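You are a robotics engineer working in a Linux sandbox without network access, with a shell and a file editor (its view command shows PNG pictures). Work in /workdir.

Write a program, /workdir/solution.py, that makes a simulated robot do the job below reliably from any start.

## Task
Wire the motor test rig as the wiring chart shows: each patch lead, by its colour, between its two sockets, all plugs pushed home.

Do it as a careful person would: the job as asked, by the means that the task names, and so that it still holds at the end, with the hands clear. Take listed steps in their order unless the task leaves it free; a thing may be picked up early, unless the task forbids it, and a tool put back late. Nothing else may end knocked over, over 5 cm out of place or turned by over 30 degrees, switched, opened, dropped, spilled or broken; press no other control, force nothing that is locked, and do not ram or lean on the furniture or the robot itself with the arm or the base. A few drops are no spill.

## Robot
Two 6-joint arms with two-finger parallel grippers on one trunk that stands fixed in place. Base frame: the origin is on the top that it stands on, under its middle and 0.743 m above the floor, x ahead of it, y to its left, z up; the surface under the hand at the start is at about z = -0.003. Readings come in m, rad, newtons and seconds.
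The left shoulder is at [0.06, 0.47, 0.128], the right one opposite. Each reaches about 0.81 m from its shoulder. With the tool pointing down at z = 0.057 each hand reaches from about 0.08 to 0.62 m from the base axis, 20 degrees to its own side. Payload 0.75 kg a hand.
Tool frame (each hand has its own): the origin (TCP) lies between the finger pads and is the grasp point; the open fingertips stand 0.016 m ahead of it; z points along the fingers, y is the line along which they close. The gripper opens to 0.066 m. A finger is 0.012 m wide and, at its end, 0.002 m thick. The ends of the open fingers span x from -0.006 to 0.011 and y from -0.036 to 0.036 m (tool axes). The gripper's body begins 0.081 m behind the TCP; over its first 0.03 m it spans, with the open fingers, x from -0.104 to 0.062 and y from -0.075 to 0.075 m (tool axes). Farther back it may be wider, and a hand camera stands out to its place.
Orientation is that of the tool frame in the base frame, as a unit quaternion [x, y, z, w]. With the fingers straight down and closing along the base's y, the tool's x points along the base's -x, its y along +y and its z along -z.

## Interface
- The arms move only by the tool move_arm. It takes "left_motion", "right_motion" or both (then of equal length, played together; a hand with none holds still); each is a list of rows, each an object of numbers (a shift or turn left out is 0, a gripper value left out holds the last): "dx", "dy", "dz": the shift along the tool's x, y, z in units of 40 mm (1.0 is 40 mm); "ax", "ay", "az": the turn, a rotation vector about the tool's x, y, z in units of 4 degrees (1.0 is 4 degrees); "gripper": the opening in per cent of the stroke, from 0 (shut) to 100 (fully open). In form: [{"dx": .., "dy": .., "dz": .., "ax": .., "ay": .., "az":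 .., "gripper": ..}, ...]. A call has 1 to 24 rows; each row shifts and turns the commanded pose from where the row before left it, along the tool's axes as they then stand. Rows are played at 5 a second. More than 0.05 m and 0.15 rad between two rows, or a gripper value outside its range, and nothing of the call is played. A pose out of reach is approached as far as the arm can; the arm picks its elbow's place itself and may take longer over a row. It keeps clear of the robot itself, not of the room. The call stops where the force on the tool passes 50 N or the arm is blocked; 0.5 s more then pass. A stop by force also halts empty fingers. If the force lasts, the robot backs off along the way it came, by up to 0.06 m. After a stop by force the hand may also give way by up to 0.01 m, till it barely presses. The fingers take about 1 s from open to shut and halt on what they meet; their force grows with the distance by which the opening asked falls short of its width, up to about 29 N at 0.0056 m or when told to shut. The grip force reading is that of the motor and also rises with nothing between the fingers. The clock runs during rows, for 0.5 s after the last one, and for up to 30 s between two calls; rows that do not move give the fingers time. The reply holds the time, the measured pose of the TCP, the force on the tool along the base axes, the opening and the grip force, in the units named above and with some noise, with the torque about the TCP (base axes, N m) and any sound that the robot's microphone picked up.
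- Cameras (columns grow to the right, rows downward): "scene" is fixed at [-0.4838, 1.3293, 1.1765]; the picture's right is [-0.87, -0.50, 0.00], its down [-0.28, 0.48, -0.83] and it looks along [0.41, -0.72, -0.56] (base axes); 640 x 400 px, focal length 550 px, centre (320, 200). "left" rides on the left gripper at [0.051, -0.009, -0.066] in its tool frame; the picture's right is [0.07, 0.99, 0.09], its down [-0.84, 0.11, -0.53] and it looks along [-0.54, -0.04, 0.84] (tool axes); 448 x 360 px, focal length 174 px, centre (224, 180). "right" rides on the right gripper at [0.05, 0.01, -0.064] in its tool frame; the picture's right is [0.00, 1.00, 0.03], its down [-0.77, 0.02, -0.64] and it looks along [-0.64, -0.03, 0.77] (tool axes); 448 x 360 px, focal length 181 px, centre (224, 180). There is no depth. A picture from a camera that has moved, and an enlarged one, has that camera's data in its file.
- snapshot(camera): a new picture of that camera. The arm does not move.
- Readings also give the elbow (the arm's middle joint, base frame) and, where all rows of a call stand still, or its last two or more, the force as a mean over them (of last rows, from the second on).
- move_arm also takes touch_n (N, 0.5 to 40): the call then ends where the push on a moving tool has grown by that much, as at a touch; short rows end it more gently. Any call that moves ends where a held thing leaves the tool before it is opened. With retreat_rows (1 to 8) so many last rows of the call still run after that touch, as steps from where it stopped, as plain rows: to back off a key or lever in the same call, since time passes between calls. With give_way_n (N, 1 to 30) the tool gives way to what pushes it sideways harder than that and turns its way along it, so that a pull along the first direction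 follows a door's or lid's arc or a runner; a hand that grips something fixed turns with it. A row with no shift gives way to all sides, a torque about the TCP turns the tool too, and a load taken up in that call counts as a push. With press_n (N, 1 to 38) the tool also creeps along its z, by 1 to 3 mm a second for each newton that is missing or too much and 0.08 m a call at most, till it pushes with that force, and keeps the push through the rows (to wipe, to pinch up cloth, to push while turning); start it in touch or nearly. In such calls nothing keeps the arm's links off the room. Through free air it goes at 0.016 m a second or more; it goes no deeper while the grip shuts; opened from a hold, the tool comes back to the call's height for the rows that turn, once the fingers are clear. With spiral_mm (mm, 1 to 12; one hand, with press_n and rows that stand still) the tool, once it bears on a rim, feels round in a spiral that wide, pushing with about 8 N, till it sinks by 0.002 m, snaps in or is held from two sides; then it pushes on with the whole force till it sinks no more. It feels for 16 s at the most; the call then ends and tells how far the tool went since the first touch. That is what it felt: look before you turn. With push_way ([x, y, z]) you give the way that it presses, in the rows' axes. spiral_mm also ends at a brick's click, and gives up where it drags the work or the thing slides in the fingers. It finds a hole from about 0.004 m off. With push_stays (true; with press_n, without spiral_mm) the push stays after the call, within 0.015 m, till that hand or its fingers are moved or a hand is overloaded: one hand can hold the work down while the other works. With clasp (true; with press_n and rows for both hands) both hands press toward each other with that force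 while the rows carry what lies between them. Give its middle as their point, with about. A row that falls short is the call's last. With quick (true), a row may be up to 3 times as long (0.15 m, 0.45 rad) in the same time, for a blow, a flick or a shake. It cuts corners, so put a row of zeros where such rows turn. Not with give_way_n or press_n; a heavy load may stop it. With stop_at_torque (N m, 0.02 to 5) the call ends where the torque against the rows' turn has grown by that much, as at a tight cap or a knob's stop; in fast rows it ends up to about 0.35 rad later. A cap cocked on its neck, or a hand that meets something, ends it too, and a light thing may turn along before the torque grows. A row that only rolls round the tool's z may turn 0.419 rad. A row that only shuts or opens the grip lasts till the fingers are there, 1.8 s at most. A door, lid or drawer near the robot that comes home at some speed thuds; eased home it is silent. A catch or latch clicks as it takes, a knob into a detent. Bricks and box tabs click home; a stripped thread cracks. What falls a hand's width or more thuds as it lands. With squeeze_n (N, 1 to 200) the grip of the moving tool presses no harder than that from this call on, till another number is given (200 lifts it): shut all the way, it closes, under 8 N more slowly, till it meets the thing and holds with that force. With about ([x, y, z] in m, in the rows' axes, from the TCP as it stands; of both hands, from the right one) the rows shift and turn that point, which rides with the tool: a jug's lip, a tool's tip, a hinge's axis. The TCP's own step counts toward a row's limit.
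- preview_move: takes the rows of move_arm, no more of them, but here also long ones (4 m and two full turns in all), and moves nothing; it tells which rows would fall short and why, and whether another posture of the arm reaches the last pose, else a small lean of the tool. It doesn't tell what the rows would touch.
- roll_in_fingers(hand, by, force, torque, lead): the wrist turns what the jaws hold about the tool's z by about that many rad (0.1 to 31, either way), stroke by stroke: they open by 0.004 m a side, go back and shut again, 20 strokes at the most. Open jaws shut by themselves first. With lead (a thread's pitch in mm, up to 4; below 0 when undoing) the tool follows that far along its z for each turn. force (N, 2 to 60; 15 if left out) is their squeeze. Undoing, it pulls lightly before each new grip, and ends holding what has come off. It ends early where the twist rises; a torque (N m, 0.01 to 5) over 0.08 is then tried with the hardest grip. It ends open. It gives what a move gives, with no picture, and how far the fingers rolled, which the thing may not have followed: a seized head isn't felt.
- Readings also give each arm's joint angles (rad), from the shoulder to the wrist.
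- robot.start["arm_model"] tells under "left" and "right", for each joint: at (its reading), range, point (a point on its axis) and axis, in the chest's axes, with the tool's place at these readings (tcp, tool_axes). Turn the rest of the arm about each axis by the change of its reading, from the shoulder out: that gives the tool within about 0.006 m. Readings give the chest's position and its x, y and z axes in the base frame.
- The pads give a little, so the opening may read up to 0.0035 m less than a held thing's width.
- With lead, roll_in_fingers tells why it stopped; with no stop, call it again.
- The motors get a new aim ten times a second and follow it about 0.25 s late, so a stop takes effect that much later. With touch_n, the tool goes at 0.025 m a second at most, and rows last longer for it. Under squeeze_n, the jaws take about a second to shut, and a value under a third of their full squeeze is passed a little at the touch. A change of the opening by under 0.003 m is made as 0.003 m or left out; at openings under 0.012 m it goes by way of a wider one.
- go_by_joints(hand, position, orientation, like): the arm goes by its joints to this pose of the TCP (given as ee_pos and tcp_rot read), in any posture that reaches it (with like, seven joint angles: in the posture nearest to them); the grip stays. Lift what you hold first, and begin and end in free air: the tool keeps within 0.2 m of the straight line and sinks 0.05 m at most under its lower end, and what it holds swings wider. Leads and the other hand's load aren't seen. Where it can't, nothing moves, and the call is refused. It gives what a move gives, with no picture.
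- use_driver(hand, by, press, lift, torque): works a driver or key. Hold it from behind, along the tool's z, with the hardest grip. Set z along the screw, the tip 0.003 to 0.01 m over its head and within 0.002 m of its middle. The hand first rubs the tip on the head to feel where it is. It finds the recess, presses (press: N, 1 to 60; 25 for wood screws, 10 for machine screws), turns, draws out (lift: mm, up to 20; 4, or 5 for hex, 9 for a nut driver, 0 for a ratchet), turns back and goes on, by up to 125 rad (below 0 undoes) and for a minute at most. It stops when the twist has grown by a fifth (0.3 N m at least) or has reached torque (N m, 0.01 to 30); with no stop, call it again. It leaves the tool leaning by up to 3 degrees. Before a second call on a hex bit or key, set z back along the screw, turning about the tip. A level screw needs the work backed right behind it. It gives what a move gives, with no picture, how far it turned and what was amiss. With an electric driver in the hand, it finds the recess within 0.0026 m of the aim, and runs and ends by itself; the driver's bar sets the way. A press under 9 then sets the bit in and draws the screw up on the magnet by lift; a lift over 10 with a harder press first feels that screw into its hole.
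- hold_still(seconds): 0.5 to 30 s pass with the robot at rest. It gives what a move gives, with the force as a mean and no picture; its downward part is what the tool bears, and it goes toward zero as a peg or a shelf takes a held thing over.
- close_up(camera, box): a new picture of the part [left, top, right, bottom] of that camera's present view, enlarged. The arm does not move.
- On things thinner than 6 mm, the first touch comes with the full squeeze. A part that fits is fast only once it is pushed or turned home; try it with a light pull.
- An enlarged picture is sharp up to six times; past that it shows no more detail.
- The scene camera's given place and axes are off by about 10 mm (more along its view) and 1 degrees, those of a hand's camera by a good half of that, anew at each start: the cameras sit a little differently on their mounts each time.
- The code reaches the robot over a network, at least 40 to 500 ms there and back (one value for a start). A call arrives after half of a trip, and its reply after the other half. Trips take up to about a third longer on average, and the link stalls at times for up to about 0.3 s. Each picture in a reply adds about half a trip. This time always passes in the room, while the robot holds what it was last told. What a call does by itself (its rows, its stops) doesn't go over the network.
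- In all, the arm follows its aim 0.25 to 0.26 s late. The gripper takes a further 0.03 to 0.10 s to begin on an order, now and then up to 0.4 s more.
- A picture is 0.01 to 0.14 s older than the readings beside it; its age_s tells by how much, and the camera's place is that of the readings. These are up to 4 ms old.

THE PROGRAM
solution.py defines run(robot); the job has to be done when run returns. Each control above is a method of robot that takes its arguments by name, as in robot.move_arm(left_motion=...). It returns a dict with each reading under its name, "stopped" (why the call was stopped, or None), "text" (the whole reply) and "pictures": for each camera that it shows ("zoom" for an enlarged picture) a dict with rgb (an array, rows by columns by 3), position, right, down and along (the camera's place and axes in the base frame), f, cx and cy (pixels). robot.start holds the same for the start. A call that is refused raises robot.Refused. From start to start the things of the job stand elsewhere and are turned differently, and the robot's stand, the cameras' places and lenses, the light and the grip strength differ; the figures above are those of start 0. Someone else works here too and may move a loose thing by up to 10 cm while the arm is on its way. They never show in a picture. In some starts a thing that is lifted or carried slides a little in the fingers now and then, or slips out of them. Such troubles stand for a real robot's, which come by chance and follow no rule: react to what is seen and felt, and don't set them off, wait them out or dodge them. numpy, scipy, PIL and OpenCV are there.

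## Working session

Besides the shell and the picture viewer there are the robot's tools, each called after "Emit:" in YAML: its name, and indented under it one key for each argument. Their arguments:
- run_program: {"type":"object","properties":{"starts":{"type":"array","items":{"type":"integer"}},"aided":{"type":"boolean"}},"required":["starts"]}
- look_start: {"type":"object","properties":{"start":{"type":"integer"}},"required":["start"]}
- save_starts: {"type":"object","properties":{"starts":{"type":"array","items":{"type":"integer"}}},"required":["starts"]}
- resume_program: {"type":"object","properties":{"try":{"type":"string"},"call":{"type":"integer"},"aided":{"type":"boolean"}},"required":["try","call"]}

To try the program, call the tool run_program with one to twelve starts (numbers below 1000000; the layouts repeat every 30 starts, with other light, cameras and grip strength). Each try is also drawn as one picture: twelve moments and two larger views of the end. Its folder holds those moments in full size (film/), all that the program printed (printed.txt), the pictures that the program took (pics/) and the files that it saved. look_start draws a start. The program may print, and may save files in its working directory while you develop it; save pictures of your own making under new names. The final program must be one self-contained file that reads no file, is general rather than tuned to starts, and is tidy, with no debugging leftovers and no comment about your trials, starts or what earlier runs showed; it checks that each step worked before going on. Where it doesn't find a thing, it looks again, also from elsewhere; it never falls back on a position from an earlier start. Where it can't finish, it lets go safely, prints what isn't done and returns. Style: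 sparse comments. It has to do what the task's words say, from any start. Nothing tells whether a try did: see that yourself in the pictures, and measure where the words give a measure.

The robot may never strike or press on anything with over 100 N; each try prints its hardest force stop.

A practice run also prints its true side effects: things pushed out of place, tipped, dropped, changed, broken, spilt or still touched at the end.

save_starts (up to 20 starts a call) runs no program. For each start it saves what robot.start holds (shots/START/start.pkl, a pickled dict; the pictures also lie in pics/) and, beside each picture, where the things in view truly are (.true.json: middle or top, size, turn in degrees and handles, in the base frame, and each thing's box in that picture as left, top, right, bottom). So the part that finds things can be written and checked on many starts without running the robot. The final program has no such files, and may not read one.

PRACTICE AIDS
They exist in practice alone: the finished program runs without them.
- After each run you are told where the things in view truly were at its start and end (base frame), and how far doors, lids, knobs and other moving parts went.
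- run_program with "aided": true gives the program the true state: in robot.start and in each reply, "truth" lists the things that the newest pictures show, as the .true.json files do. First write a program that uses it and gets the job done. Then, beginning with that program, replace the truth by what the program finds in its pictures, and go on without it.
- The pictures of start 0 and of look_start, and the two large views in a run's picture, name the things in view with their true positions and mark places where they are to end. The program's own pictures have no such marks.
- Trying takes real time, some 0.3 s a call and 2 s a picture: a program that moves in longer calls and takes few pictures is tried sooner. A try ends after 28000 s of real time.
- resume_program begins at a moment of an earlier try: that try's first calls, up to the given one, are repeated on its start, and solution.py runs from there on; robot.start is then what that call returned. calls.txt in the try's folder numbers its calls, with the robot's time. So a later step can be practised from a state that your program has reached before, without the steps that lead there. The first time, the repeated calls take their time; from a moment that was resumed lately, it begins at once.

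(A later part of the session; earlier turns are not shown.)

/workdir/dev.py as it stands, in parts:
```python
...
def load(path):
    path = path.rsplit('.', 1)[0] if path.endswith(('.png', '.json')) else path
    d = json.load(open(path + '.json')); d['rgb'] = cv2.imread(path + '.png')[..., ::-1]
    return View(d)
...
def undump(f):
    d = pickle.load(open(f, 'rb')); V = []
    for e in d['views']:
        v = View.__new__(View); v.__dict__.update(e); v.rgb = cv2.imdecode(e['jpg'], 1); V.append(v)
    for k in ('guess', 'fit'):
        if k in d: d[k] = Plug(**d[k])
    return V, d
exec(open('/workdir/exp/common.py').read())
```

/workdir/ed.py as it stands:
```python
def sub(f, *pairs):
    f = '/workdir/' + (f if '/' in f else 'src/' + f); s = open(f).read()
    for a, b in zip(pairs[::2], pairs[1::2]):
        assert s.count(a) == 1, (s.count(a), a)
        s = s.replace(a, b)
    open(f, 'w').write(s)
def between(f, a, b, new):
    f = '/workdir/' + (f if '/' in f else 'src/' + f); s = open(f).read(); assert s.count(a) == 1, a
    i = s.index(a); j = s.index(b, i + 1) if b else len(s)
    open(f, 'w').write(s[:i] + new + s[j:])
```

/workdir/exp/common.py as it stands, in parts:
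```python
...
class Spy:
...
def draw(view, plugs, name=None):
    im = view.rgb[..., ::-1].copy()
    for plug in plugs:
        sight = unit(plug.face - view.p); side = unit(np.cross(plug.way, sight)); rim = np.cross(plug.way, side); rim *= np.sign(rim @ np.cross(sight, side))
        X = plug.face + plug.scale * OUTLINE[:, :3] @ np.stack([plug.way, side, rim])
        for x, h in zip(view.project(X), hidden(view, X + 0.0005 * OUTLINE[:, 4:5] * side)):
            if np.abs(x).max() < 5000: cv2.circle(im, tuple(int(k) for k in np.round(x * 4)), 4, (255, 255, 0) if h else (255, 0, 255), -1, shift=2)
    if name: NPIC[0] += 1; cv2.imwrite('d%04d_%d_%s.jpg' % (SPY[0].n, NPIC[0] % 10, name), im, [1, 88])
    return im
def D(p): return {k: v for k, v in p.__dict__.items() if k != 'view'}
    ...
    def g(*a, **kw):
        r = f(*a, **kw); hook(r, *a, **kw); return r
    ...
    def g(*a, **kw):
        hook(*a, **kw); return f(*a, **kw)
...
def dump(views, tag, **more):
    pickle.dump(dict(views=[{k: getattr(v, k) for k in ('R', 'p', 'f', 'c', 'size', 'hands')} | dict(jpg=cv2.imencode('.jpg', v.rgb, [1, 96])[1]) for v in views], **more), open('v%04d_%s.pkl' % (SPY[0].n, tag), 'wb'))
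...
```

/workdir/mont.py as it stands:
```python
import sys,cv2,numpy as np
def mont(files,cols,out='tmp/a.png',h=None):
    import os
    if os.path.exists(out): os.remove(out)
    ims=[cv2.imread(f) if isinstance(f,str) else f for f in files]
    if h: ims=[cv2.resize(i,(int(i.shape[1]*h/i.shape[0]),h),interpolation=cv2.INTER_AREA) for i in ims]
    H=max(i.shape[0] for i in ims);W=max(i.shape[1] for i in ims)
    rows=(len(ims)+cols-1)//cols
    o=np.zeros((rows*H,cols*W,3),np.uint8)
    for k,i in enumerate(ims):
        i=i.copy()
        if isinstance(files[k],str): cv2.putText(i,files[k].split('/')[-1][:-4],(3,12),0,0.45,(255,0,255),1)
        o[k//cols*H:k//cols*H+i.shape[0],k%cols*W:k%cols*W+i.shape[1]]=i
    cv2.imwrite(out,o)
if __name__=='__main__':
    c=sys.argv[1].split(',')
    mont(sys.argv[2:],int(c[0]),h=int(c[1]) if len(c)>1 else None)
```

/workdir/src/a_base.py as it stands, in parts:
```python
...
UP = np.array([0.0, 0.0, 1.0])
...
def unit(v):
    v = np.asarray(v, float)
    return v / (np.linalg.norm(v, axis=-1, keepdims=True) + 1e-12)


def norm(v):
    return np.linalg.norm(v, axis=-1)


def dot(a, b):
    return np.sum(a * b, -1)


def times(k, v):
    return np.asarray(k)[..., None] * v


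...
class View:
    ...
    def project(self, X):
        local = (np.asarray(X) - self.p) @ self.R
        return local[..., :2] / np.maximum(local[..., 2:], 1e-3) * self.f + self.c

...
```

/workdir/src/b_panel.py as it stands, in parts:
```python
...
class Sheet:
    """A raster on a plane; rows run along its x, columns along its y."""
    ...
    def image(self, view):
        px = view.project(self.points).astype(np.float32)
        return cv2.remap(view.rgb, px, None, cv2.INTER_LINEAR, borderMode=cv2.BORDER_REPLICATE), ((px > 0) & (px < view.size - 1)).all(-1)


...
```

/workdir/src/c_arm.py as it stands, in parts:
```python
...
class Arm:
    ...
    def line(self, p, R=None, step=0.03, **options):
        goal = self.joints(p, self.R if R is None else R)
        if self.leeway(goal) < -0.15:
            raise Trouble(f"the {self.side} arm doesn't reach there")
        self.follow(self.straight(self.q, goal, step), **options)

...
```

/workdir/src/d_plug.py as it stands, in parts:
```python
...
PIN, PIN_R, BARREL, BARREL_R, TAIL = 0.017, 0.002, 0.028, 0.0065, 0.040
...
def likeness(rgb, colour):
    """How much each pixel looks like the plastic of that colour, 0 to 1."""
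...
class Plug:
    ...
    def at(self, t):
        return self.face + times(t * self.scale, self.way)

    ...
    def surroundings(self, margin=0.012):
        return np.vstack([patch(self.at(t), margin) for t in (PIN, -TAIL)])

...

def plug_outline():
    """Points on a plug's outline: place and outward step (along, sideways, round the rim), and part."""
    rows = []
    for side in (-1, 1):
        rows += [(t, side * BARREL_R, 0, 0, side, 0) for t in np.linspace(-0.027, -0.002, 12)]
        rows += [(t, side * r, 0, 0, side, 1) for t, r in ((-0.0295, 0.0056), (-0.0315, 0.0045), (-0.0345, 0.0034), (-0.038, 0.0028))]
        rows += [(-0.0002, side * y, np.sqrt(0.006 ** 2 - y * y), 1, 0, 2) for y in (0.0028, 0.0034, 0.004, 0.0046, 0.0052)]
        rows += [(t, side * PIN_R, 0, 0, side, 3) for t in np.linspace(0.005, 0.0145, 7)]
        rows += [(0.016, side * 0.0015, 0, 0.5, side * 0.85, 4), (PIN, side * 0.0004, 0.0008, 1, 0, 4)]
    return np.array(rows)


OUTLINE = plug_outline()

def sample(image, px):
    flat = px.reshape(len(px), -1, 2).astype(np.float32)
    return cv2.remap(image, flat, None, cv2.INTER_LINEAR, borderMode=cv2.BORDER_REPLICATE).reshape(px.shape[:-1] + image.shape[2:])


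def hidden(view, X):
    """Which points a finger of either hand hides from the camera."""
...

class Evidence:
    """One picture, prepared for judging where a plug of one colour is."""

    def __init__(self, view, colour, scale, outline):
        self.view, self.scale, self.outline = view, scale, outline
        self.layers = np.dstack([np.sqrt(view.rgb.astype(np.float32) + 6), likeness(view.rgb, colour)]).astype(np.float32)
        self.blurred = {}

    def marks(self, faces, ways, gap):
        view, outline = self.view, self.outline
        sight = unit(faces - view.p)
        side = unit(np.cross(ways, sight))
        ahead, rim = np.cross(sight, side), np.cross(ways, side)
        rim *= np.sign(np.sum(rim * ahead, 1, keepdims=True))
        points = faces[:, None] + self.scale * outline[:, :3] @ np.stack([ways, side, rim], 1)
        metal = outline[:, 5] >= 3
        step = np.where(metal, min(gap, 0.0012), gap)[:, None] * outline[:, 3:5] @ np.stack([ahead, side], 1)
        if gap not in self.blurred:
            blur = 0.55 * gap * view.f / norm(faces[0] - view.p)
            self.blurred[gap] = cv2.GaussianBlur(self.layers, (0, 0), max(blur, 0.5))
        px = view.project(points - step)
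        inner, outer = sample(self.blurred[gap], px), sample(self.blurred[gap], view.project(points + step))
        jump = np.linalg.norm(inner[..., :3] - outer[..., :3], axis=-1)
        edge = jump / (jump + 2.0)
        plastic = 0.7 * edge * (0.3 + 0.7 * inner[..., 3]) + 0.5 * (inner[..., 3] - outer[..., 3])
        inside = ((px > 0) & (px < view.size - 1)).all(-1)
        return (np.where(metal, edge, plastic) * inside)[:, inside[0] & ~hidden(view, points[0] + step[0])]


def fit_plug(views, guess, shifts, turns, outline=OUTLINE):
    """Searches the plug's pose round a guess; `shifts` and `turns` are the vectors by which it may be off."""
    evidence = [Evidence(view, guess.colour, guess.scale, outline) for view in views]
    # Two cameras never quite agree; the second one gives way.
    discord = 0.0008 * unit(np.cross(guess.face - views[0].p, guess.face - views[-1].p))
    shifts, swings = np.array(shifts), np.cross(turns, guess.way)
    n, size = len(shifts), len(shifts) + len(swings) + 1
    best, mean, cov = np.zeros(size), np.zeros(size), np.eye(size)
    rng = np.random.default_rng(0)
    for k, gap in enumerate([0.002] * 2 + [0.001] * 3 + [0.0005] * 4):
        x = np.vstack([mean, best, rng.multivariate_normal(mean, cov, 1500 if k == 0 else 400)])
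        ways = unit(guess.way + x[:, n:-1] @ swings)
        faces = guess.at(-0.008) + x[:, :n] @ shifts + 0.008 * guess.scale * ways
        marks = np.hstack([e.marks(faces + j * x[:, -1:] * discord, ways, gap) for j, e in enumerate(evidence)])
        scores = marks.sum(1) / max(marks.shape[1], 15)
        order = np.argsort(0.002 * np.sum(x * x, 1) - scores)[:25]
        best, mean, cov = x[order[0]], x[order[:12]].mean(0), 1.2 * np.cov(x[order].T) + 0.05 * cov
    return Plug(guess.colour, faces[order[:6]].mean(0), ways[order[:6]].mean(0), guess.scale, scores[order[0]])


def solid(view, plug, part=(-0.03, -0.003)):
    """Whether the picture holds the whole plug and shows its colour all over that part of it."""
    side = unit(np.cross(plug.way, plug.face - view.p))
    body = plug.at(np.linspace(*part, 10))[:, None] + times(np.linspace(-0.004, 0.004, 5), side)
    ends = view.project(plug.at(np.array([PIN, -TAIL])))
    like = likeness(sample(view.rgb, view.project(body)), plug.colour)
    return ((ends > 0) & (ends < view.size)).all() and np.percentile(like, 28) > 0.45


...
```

View /workdir/tmp/a.png

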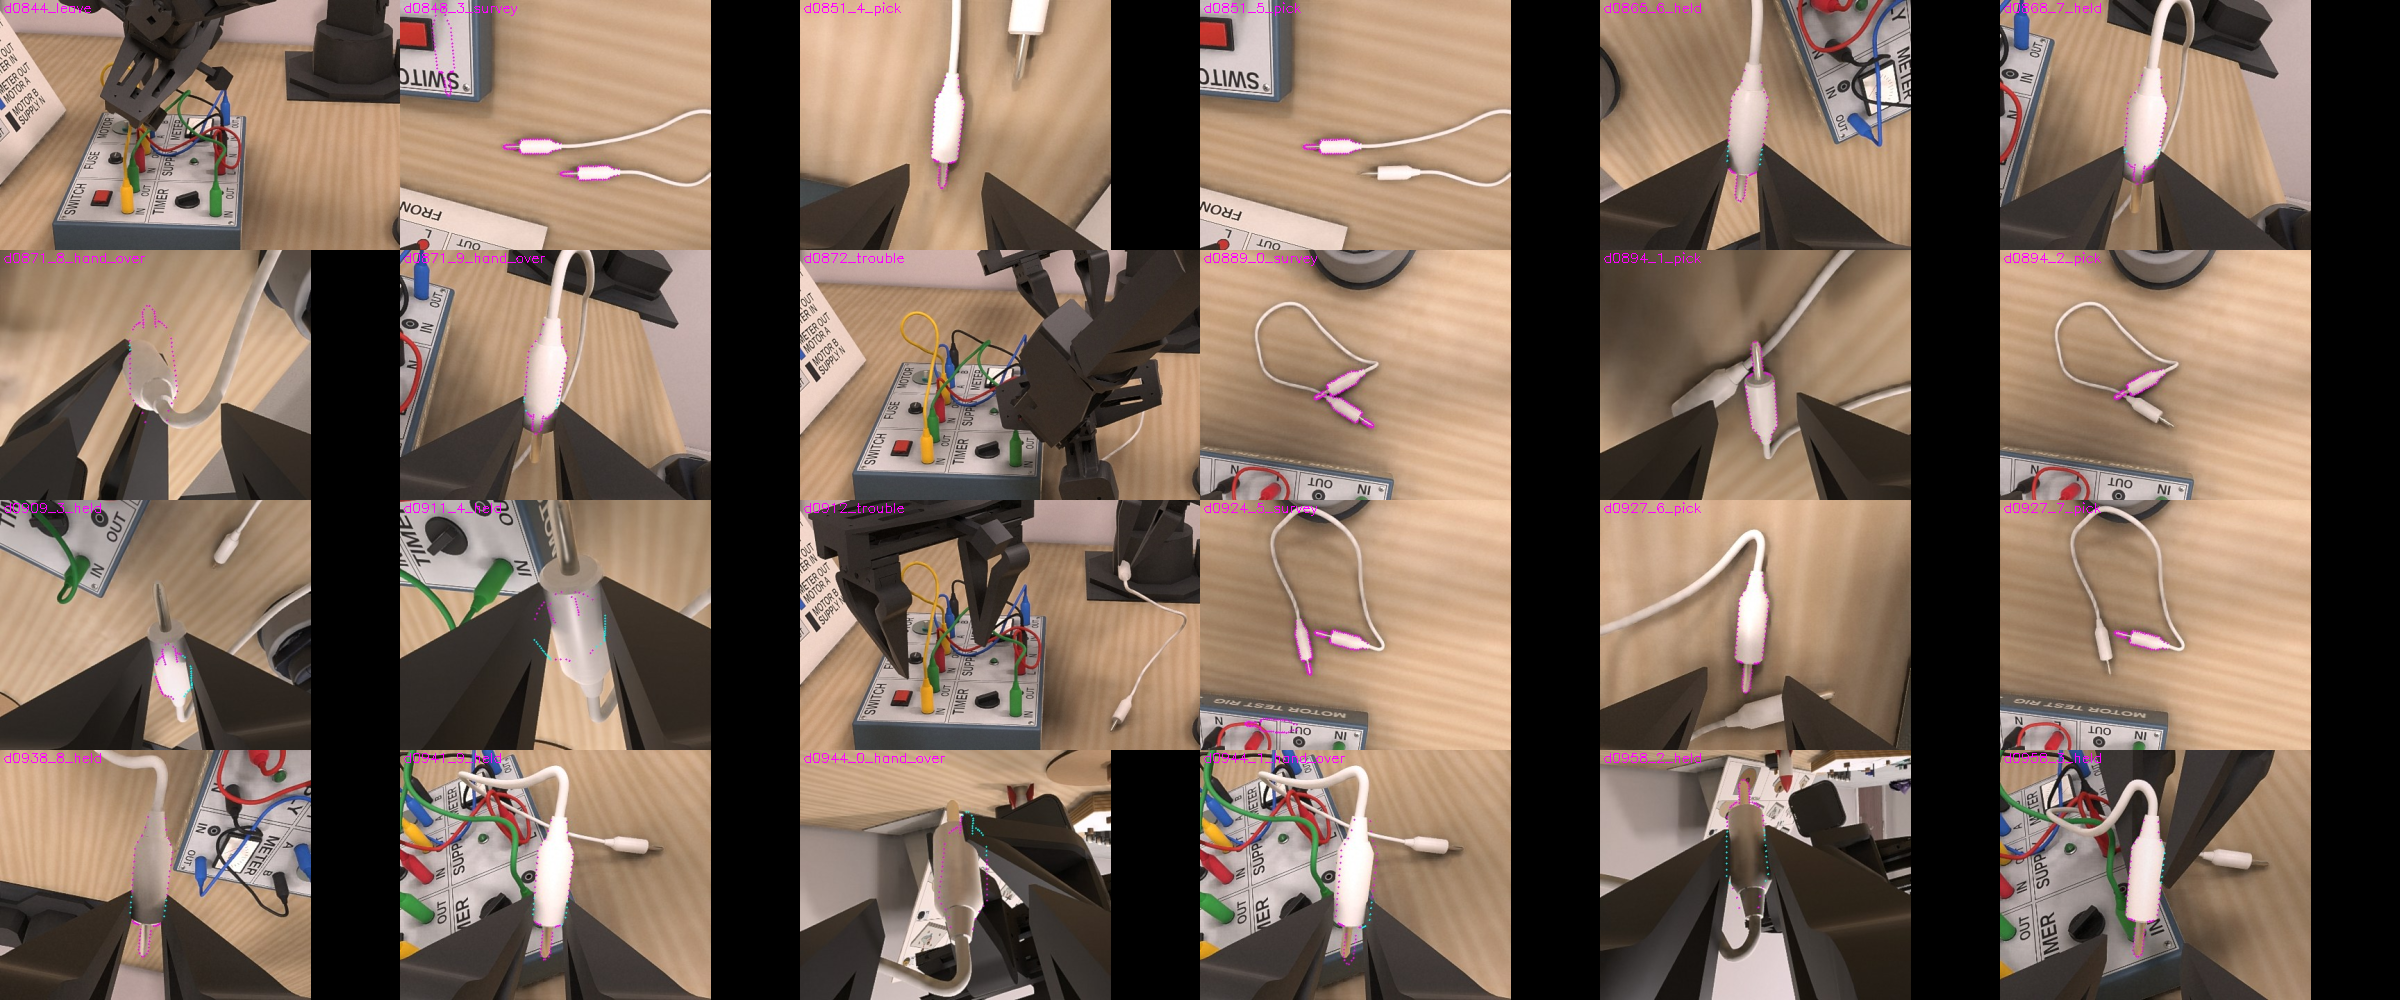

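```bash
cd /workdir && mkdir -p old/src3 && cp src/*.py old/src3/ && cat > t1.py <<'E'
from dev import *
def contours(rgb):
    shade = cv2.GaussianBlur(np.sqrt(rgb.astype(np.float32) + 6), (0, 0), 1.0)
    dy, dx = np.gradient(shade, axis=(0, 1))
    twice = ((dx + 1j * dy) ** 2).sum(-1)
    slope = np.sqrt(twice)
    thin = cv2.Canny(np.int16(1000 * slope.real), np.int16(1000 * slope.imag), 80, 160, L2gradient=True) > 0
    return thin * twice / (np.abs(twice) + 0.25 ** 2)
ims=[]
for f in ['8/v0868_held','8/v0871_hand_over','8/v0909_held','8/v0944_hand_over','8/v0958_held','8/v0966_held','8/v0983_pick']+[f.split('start')[1][:-4] for f in sorted(glob.glob('runs/031_start3/v09*held.pkl'))[:4]]:
    V,d=undump('runs/031_start'+f+'.pkl')
    for v in V[:1]:
        c=contours(v.rgb); ims+= [v.rgb[...,::-1], np.dstack([np.uint8(255*np.abs(c))]*3)]
ims=[cv2.resize(i,(448,360)) for i in ims]
while len(ims)%4: ims.append(ims[0]*0)
cv2.imwrite('tmp/a.png',np.vstack([np.hstack(ims[i:i+4]) for i in range(0,len(ims),4)])); print(v.rgb.shape)
E
./py t1.py
```

```text
(360, 448, 3)
```

View /workdir/tmp/a.png

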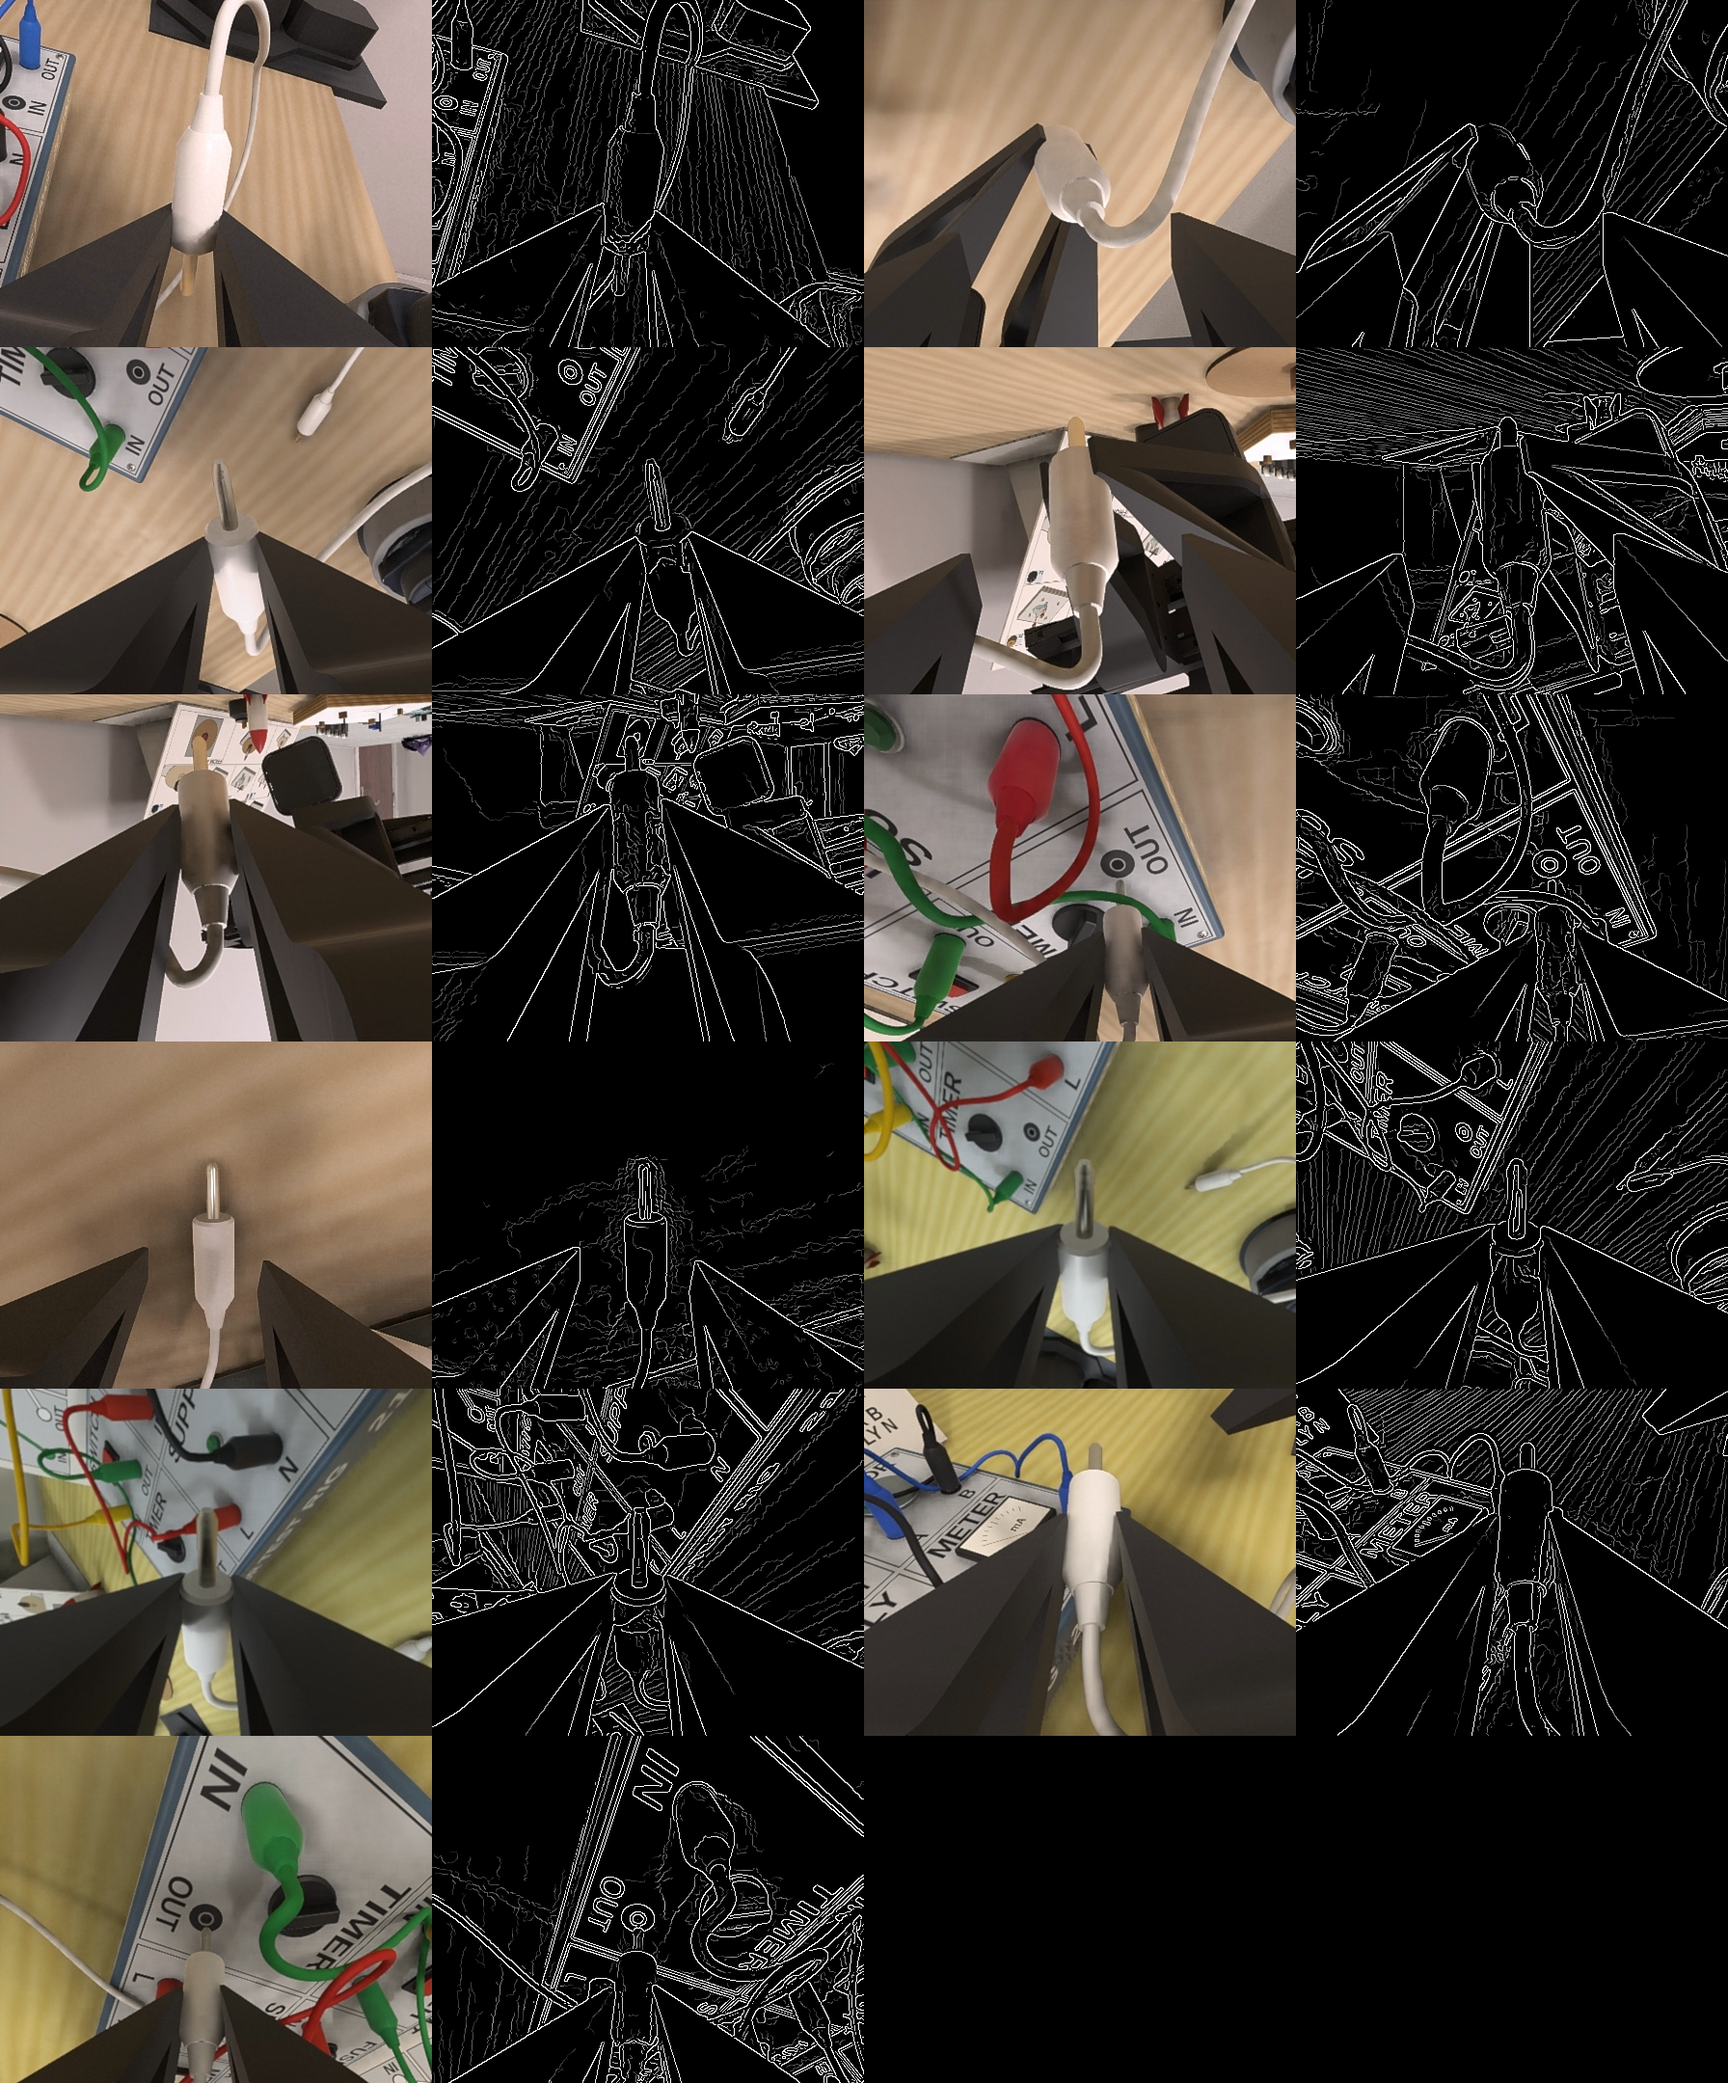

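```bash
cd /workdir && cat > t2.py <<'E'
from dev import *
ims=[]
for f in sorted(glob.glob('runs/031*/v*_held.pkl')+glob.glob('runs/031*/v*_pick.pkl')+glob.glob('runs/031*/v*_hand_over.pkl')):
    V,d=undump(f); p=d['fit']
    for v in V:
        s=unit(p.at(-0.012)-v.p)
        if p.score>0.7 and abs(s@p.way)<0.3 and v.f/norm(p.face-v.p)>2500:
            side=unit(np.cross(p.way,s)); sh=Sheet(p.at(-0.015),np.stack([side,p.way,s],1)*p.scale,(0.01,0.04),0.0001); im=sh.image(v)[0][...,::-1].copy()
            for t in range(-55,26,5): cv2.line(im,((t+55)*10,0),((t+55)*10,12),(0,0,0)); cv2.putText(im,str(t),((t+55)*10-10,24),0,0.35,(0,0,0))
            for o in OUTLINE: cv2.circle(im,(int(o[0]*1e4+550),int(o[1]*1e4+100)),1,(255,0,255),-1)
            ims.append((abs(s@p.way),im))
print(len(ims)); ims=[i for _,i in sorted(ims,key=lambda a:a[0])][:8]
cv2.imwrite('tmp/a.png',np.vstack([np.hstack(ims[i:i+2]) for i in range(0,len(ims)-1,2)]))
E
./py t2.py
```

```text
32
```

View /workdir/tmp/a.png

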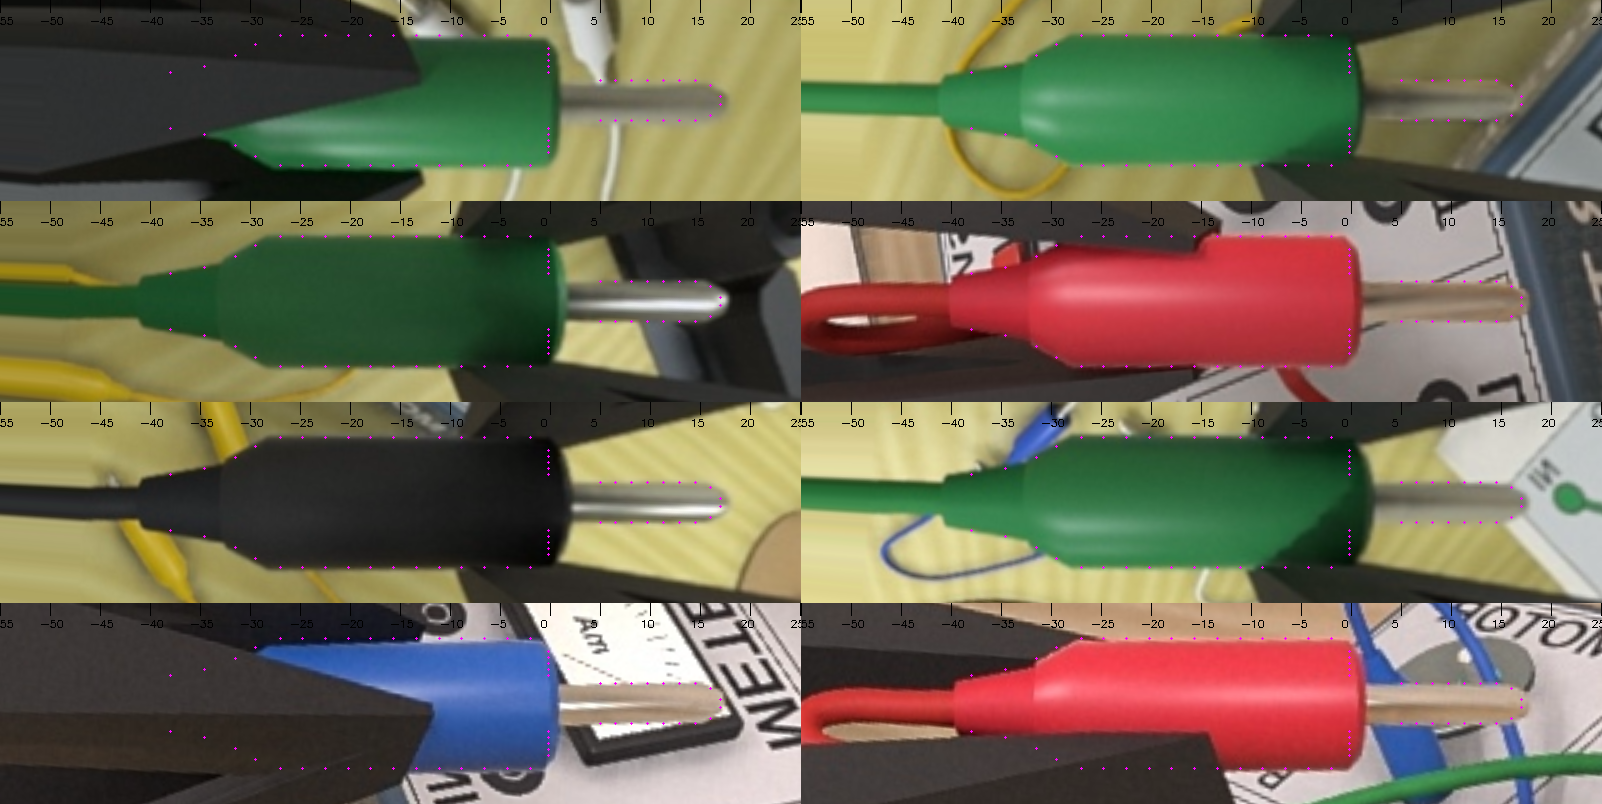

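```bash
cd /workdir && cat > e1.py <<'E'
from ed import *
between('d_plug.py', 'def plug_outline', 'OUTLINE = plug_outline()', '''def plug_outline():
    """Points on a plug's outline and its direction there, each as along, sideways and round the rim."""
    half = [(-0.0385, 0.0027, 0, 1, 0.15, 0), (-0.036, 0.0031, 0, 1, 0.15, 0), (-0.0335, 0.0035, 0, 1, 0.15, 0)]
    half += [(-BARREL - t, BARREL_R - 0.55 * t, 0, 1, 0.55, 0) for t in (0.0032, 0.002, 0.0008)]
    half += [(t, BARREL_R, 0, 1, 0, 0) for t in np.linspace(-0.0265, -0.002, 11)]
    half += [(-0.0002, 0.006 * np.sin(a), 0.006 * np.cos(a), 0.1, -np.cos(a), np.sin(a)) for a in np.linspace(0.45, 1.1, 5)]
    half += [(t, PIN_R, 0, 1, 0, 0) for t in np.linspace(0.005, 0.0145, 7)]
    half += [(0.016, 0.0016, 0, 1, -0.6, 0), (PIN, 0.0004, 0.0008, 0.2, -1, 0)]
    return np.vstack([half, np.multiply(half, (1, -1, 1, -1, 1, -1))])


''')
between('d_plug.py', 'class Evidence', 'def fit_plug', '''def contours(shade):
    """A picture's thin edges, each as the square of its normal in complex numbers."""
    dy, dx = np.gradient(cv2.GaussianBlur(shade, (0, 0), 0.9), axis=(0, 1))
    square = ((dx + 1j * dy) ** 2).sum(-1)
    slope = 1000 * np.sqrt(square)
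    thin = cv2.Canny(np.int16(slope.real), np.int16(slope.imag), 80, 160, L2gradient=True) > 0
    return thin * square / (np.abs(square) + W["c"] ** 2)


W = dict(c=0.3, contour=0.5, colour=1.0, white=0.3)


class Evidence:
    """One picture, prepared for judging where a plug of one colour is."""

    def __init__(self, view, colour, scale, outline):
        self.view, self.scale, self.outline = view, scale, outline
        shade = np.sqrt(view.rgb.astype(np.float32) + 6)
        edges = contours(shade)
        self.layers = [np.dstack(maps).astype(np.float32) for maps in ([shade, likeness(view.rgb, colour)], [edges.real, edges.imag])]
        # White takes on the hue of whatever lights it, so its colour tells little.
        self.trust = W["white"] if colour == "white" else W["colour"]
        self.blurred = {}

    def marks(self, faces, ways, gap):
        view, outline = self.view, self.outline
        sight = unit(faces - view.p)
        side = unit(np.cross(ways, sight))
        axes = np.stack([ways, side, times(np.sign(dot(ways, sight)), np.cross(ways, side))], 1)
        points = faces[:, None] + self.scale * outline[:, :3] @ axes
        px = view.project(points)
        normal = unit(view.project(points + 1e-4 * outline[:, 3:] @ axes) - px) @ [[0, -1], [1, 0]]
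        zoom, metal = view.f / norm(faces[0] - view.p), outline[:, 0] > 0
        if gap not in self.blurred:
            blur, spread = max(0.55 * gap * zoom, 0.5), max(0.8 * gap * zoom, 0.9)
            self.blurred[gap] = cv2.GaussianBlur(self.layers[0], (0, 0), blur), 2.5 * spread * cv2.GaussianBlur(self.layers[1], (0, 0), spread)
        tints, edges = self.blurred[gap]
        step = times(zoom * np.where(metal, min(gap, 0.0012), gap), normal)
        inner, outer = sample(tints, px - step), sample(tints, px + step)
        jump = norm(inner[..., :3] - outer[..., :3])
        contour = np.clip((sample(edges, px) @ (1, -1j) * (normal @ (1, 1j)) ** 2).real, 0, 1)
        edge = W["contour"] * contour + (1 - W["contour"]) * jump / (jump + 2)
        plastic = 0.7 * edge + self.trust * 0.5 * (edge * (inner[..., 3] - 1) + inner[..., 3] - outer[..., 3])
        inside = ((px > 0) & (px < view.size - 1)).all(-1)
        beside = points[0] + step[0] / zoom @ view.R[:, :2].T
        return (np.where(metal, edge, plastic / (0.7 + 0.3 * self.trust)) * inside)[:, inside[0] & ~hidden(view, beside)]


''')
sub('exp/common.py', "hidden(view, X + 0.0005 * OUTLINE[:, 4:5] * side)", "hidden(view, X + 0.0005 * np.sign(OUTLINE[:, 1:2]) * side)")
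E
./py e1.py && cat > t3.py <<'E'
import os; os.environ['OMP_NUM_THREADS']='1'
from dev import *
from multiprocessing import Pool
cv2.setNumThreads(1)
def refit(f):
    V,d=undump(f); g=d['guess']; kind=f.rsplit('_',1)[1][:-4]
    if kind=='pick': return fit_plug(V,g,np.diag([0.0015, 0.0015, 0.003]), [0.04 * UP, 0.1 * np.cross(UP, g.way)])
    if kind=='over':
        R=min(V[0].hands,key=lambda h:h[2])[1]
        return fit_plug(V,g,np.eye(3)*0.002,[R[:, 1] * 0.08, np.cross(R[:, 1], g.way) * 0.03])
    if kind=='standing': return fit_plug(V,g,np.diag([0.0002, 0.0002, 0.003]), np.eye(3)[:2] * 0.01, OUTLINE[OUTLINE[:, 0] < 0])
    R=d['R']
    for slide, pivot in ((0.002, 0.1), (0.006, 0.4)):
        plug = fit_plug(V, g, R.T * [[slide], [0.0007], [slide]], [R[:, 1] * pivot, np.cross(R[:, 1], g.way) * 0.02])
        if slide == 0.002 or plug.score > best.score + 0.03: best=plug
    return best
FILES=sorted(f for f in glob.glob('runs/031*/v*.pkl') if 'survey' not in f)
def one(a):
    W.update(a[1]); return refit(a[0])
def gap(a,b): return 1000*max(norm(a.at(t)-b.at(t)) for t in (PIN,-0.02))
if __name__=='__main__':
    old={f:undump(f)[1]['fit'] for f in FILES}
    col=[f for f in FILES if old[f].colour!='white']
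    with Pool(2) as P:
        for w in eval(sys.argv[1]):
            t=time.time(); r=P.map(one,[(f,w) for f in col]); print(w,'%.0fs'%(time.time()-t))
            for kind in ('pick','held','over','standing'):
                for n in (1,2):
                    e=np.array([(gap(p,old[f]),p.score) for f,p in zip(col,r) if kind in f and len(pickle.load(open(f,'rb'))['views'])==n])
                    if len(e): print('  ',kind,n,len(e),'gap',np.percentile(e[:,0],[50,90,100]).round(1),'n>2',(e[:,0]>2).sum(),'score',np.percentile(e[:,1],[0,10,50]).round(2))
E
./py t3.py "[dict(contour=0,colour=1),dict(contour=0.5,colour=1),dict(contour=0,colour=0),dict(contour=0.5,colour=0),dict(contour=0.8,colour=0)]"
```

```text
{'contour': 0, 'colour': 1} 44s
   pick 2 34 gap [0.9 2.7 4.3] n>2 6 score [0.33 0.36 0.49]
   held 1 63 gap [ 1.4  6.6 15.5] n>2 23 score [0.33 0.48 0.65]
   held 2 102 gap [0.2 0.7 4.1] n>2 2 score [0.34 0.46 0.58]
   over 2 30 gap [0.3 0.7 1.3] n>2 0 score [0.45 0.53 0.65]
   standing 1 116 gap [0.2 0.4 1.1] n>2 0 score [0.33 0.42 0.68]
{'contour': 0.5, 'colour': 1} 43s
   pick 2 34 gap [0.9 2.  4.9] n>2 4 score [0.34 0.39 0.53]
   held 1 63 gap [ 1.3  5.2 16.5] n>2 27 score [0.33 0.54 0.71]
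   held 2 102 gap [ 0.2  0.7 10. ] n>2 5 score [0.33 0.49 0.59]
   over 2 30 gap [0.3 0.9 9.9] n>2 3 score [0.4  0.54 0.7 ]
   standing 1 116 gap [0.2 0.4 1.3] n>2 0 score [0.34 0.44 0.71]
{'contour': 0, 'colour': 0} 43s
   pick 2 34 gap [ 1.2  3.3 10.1] n>2 11 score [0.38 0.45 0.49]
   held 1 63 gap [ 1.7  8.7 22.8] n>2 27 score [0.47 0.55 0.63]
   held 2 102 gap [0.5 1.2 9.9] n>2 7 score [0.48 0.52 0.59]
   over 2 30 gap [0.5 1.4 4.5] n>2 1 score [0.49 0.57 0.63]
   standing 1 116 gap [0.5 1.5 3.1] n>2 4 score [0.46 0.52 0.65]
{'contour': 0.5, 'colour': 0} 42s
   pick 2 34 gap [ 1.2  3.2 11.5] n>2 10 score [0.38 0.52 0.59]
   held 1 63 gap [ 1.7  5.3 15.9] n>2 30 score [0.5  0.62 0.68]
   held 2 102 gap [0.5 0.9 9.9] n>2 4 score [0.5  0.53 0.61]
   over 2 30 gap [ 0.5  1.3 10.7] n>2 2 score [0.42 0.63 0.69]
   standing 1 116 gap [0.4 1.  3.6] n>2 2 score [0.42 0.58 0.68]
{'contour': 0.8, 'colour': 0} 44s
   pick 2 34 gap [1.4 3.6 7.5] n>2 11 score [0.39 0.56 0.65]
   held 1 63 gap [ 1.9  5.8 15.7] n>2 31 score [0.58 0.65 0.72]
   held 2 102 gap [0.5 1.  9.9] n>2 5 score [0.48 0.54 0.62]
   over 2 30 gap [ 0.5  1.5 10.6] n>2 3 score [0.43 0.66 0.73]
   standing 1 116 gap [0.4 1.1 3.5] n>2 4 score [0.39 0.6  0.71]
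```

```bash
cd /workdir && cat > e1.py <<'E'
from ed import *
between('d_plug.py', '    best, mean, cov = np.zeros(size)', 'def solid', '''    rng = np.random.default_rng(W["seed"])

    def judge(x, gap):
        ways = unit(guess.way + x[:, n:-1] @ swings)
        faces = guess.at(-0.008) + x[:, :n] @ shifts + 0.008 * guess.scale * ways
        marks = np.hstack([e.marks(faces + j * x[:, -1:] * discord, ways, gap) for j, e in enumerate(evidence)])
        return marks.sum(1) / max(marks.shape[1], 15) - 0.002 * dot(x, x), faces, ways

    # Differential evolution, from coarse to fine; the herd is thinned at each stage.
    x = rng.normal(size=(W["n0"], size)) * np.linspace(0, 1.5, W["n0"])[:, None] ** 0.5
    for gap, keep, gens in W["plan"]:
        merit = judge(x, gap)[0]
        for _ in range(gens):
            best = np.argsort(-merit)[:keep]
            x, merit = x[best], merit[best]
            lead, a, b = x[rng.integers([[keep // W["top"]], [keep], [keep]], size=(3, keep))]
            trial = x + rng.uniform(*W["F"], (keep, 1)) * (lead - x + a - b)
            merit, new = np.split(judge(np.vstack([x, trial]), gap)[0], 2)
            x[new > merit], merit = trial[new > merit], np.maximum(merit, new)
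    merit, faces, ways = judge(x[[merit.argmax()]], gap)
    return Plug(guess.colour, faces[0], ways[0], guess.scale, merit[0])


''')
sub('d_plug.py', 'white=0.3)', 'white=0.3, seed=0, n0=3000, top=5, F=(0.3, 0.9), plan=((0.002, 200, 4), (0.001, 120, 8), (0.0005, 60, 16)))')
E
./py e1.py && cat > t4.py <<'E'
from t3 import *
if __name__=='__main__':
    F=[f for f in FILES if 'standing' not in f][::3]; R={}
    with Pool(2) as P:
        for w in eval(sys.argv[1]):
            t=time.time(); R[str(w)]=P.map(one,[(f,W|w) for f in F]),time.time()-t
    best=[max(r,key=lambda p:p.score) for r in zip(*[r for r,_ in R.values()])]
    for w,(r,t) in R.items():
        d=np.array([b.score-p.score for b,p in zip(best,r)]); g=np.array([gap(b,p) for b,p in zip(best,r)])
        print(w,'%.0fs'%t,len(F),'deficit',np.percentile(d,[50,90,97,100]).round(3),'gap',np.percentile(g,[50,90,97,100]).round(1))
E
./py t4.py "[{},dict(seed=1),dict(plan=((0.002, 300, 6), (0.001, 200, 15), (0.0005, 100, 30)),n0=6000),dict(plan=((0.0015, 200, 8), (0.0008, 80, 12), (0.0005, 40, 20))),dict(plan=((0.0015, 200, 8), (0.0008, 80, 12), (0.0005, 40, 20)),top=20),dict(plan=((0.001, 200, 12),(0.0005, 50, 25)),top=10,n0=5000)]"
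```

```text
{} 29s 138 deficit [0.    0.003 0.007 0.111] gap [ 0.1  0.4  1.5 11.5]
{'seed': 1} 32s 138 deficit [0.    0.001 0.011 0.115] gap [ 0.1  0.3  2.3 11.5]
{'plan': ((0.002, 300, 6), (0.001, 200, 15), (0.0005, 100, 30)), 'n0': 6000} 64s 138 deficit [0.    0.003 0.013 0.03 ] gap [0.  0.4 1.8 6.5]
{'plan': ((0.0015, 200, 8), (0.0008, 80, 12), (0.0005, 40, 20))} 33s 138 deficit [0.    0.006 0.016 0.116] gap [ 0.1  0.8  1.7 10.9]
{'plan': ((0.0015, 200, 8), (0.0008, 80, 12), (0.0005, 40, 20)), 'top': 20} 33s 138 deficit [0.    0.006 0.015 0.02 ] gap [0.1 0.8 1.8 7.9]
{'plan': ((0.001, 200, 12), (0.0005, 50, 25)), 'top': 10, 'n0': 5000} 38s 138 deficit [0.    0.004 0.016 0.072] gap [ 0.   0.8  1.7 17.5]
```

```bash
cd /workdir && ./py -c "
from ed import *
sub('d_plug.py','n0=3000, top=5, F=(0.3, 0.9), plan=((0.002, 200, 4), (0.001, 120, 8), (0.0005, 60, 16))','n0=4000, top=6, F=(0.3, 0.9), plan=((0.0018, 250, 4), (0.001, 150, 10), (0.0005, 60, 16))')" && cat > t5.py <<'E'
from t3 import *
if __name__=='__main__':
    R={}
    with Pool(2) as P:
        for name,w in dict(a=dict(contour=0.5,colour=1,white=0.3),b=dict(contour=0.5,colour=0,white=0),c=dict(contour=0.8,colour=0,white=0.15)).items():
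            R[name]=[D(p) for p in P.map(one,[(f,W|w) for f in FILES])]
    pickle.dump(R,open('tmp/R.pkl','wb'))
    R={k:[Plug(**d) for d in v] for k,v in R.items()}
    for i,f in enumerate(FILES):
        a,b,c=[R[k][i] for k in 'abc']; V,d=undump(f)
        if max(gap(a,b),gap(a,c))>(2 if len(V)>1 or 'standing' in f else 5): print(f[14:-4],len(V),a.colour,'gaps %.1f %.1f old %.1f'%(gap(a,b),gap(a,c),gap(a,d['fit'])),'scores %.2f %.2f %.2f'%(a.score,b.score,c.score))
E
./py t5.py
```

```text
17/v0171_pick 2 green gaps 2.2 2.3 old 1.1 scores 0.63 0.62 0.69
17/v0630_pick 2 yellow gaps 3.3 3.7 old 1.2 scores 0.49 0.65 0.70
17/v0686_pick 2 yellow gaps 3.0 1.6 old 1.9 scores 0.49 0.62 0.67
17/v0736_pick 2 white gaps 2.4 8.7 old 1.3 scores 0.31 0.37 0.34
17/v0768_pick 2 white gaps 4.1 3.7 old 3.3 scores 0.32 0.38 0.31
17/v1170_hand_over 2 white gaps 5.8 0.1 old 2.5 scores 0.56 0.50 0.57
17/v1217_held 1 white gaps 19.0 20.2 old 19.3 scores 0.55 0.65 0.78
17/v1220_hand_over 2 white gaps 3.1 5.4 old 7.2 scores 0.34 0.36 0.38
17/v1548_held 1 white gaps 11.1 11.1 old 6.9 scores 0.53 0.54 0.54
17/v1554_hand_over 2 white gaps 0.6 5.9 old 3.7 scores 0.48 0.58 0.55
17/v1623_hand_over 2 white gaps 0.2 4.5 old 5.6 scores 0.32 0.37 0.36
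3/v0552_pick 2 black gaps 2.7 2.7 old 1.1 scores 0.46 0.60 0.64
3/v0637_pick 2 black gaps 3.1 3.2 old 3.7 scores 0.34 0.58 0.62
3/v0643_held 1 black gaps 9.8 6.7 old 2.4 scores 0.39 0.66 0.69
3/v0695_standing 1 black gaps 0.8 3.0 old 0.4 scores 0.46 0.49 0.63
3/v0702_pick 2 yellow gaps 1.8 2.0 old 5.3 scores 0.51 0.61 0.69
3/v1095_standing 1 black gaps 0.3 3.4 old 0.6 scores 0.50 0.51 0.64
3/v1364_standing 1 black gaps 0.7 3.7 old 0.3 scores 0.49 0.51 0.64
3/v1530_standing 1 black gaps 0.2 3.8 old 0.6 scores 0.53 0.53 0.66
8/v0330_pick 2 blue gaps 7.0 7.0 old 0.5 scores 0.57 0.53 0.53
8/v0639_held 1 black gaps 9.2 8.1 old 21.3 scores 0.45 0.61 0.65
8/v0655_pick 2 black gaps 2.1 2.2 old 1.8 scores 0.38 0.62 0.67
8/v0741_pick 2 yellow gaps 2.2 2.1 old 1.7 scores 0.51 0.67 0.73
8/v0798_pick 2 yellow gaps 2.7 1.7 old 0.8 scores 0.52 0.62 0.68
8/v0871_hand_over 2 white gaps 2.5 15.3 old 1.1 scores 0.29 0.30 0.43
8/v0911_held 1 white gaps 13.0 17.4 old 19.9 scores 0.48 0.52 0.62
8/v1094_held 1 white gaps 5.1 0.2 old 4.0 scores 0.55 0.63 0.55
8/v1152_held 2 white gaps 1.9 2.0 old 0.7 scores 0.43 0.52 0.46
8/v1302_pick 2 white gaps 0.6 7.2 old 0.4 scores 0.29 0.33 0.28
8/v1612_pick 2 white gaps 0.4 2.7 old 2.3 scores 0.47 0.53 0.50
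8/v1626_held 1 white gaps 2.3 11.7 old 24.1 scores 0.44 0.45 0.32
```

```bash
cd /workdir && cat > t6.py <<'E'
from t3 import *
R={k:dict(zip(FILES,[Plug(**d) for d in v])) for k,v in pickle.load(open('tmp/R.pkl','rb')).items()}
def tile(v,plugs,label,S=300):
    px=np.vstack([v.project(p.surroundings(0.007)) for p in plugs]); c=(px.min(0)+px.max(0))/2; h=min(np.ptp(px,axis=0).max()/2,230); k=S/2/h
    im=cv2.warpAffine(v.rgb[...,::-1],np.array([[k,0,S/2-k*c[0]],[0,k,S/2-k*c[1]]]),(S,S),flags=cv2.INTER_CUBIC)
    for plug,col in zip(plugs,[(255,0,255),(255,255,0),(0,255,0)]):
        sight = unit(plug.face - v.p); side = unit(np.cross(plug.way, sight)); rim = np.cross(plug.way, side); rim *= np.sign(rim @ np.cross(sight, side))
        for x in v.project(plug.face + plug.scale * OUTLINE[:, :3] @ np.stack([plug.way, side, rim])): cv2.circle(im,tuple(int(a) for a in np.clip(((x-c)*k+S/2)*4,-9999,9999)),4,col,-1,shift=2)
    cv2.putText(im,label,(2,12),0,0.45,(0,255,255)); return im
def sheet(ims,n=6):
    while len(ims)%n: ims.append(ims[0]*0)
    cv2.imwrite('tmp/a.png',np.vstack([np.hstack(ims[i:i+n]) for i in range(0,len(ims),n)]))
if __name__=='__main__':
    ims=[]
    for n in sys.argv[2:]:
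        f=[f for f in FILES if 'start'+n in f][0]; V,d=undump(f)
        ims+=[tile(v,[R[k][f] for k in sys.argv[1]],n) for v in V]
    sheet(ims)
E
./py t6.py ab 17/v0171 17/v0630 17/v0736 17/v0768 17/v1170 17/v1217 17/v1548 17/v1220 17/v1623 3/v0637 3/v0643 3/v0695 8/v0330 8/v0639 8/v0911 8/v0871 8/v1302 8/v0741
```

```text
(no output)
```

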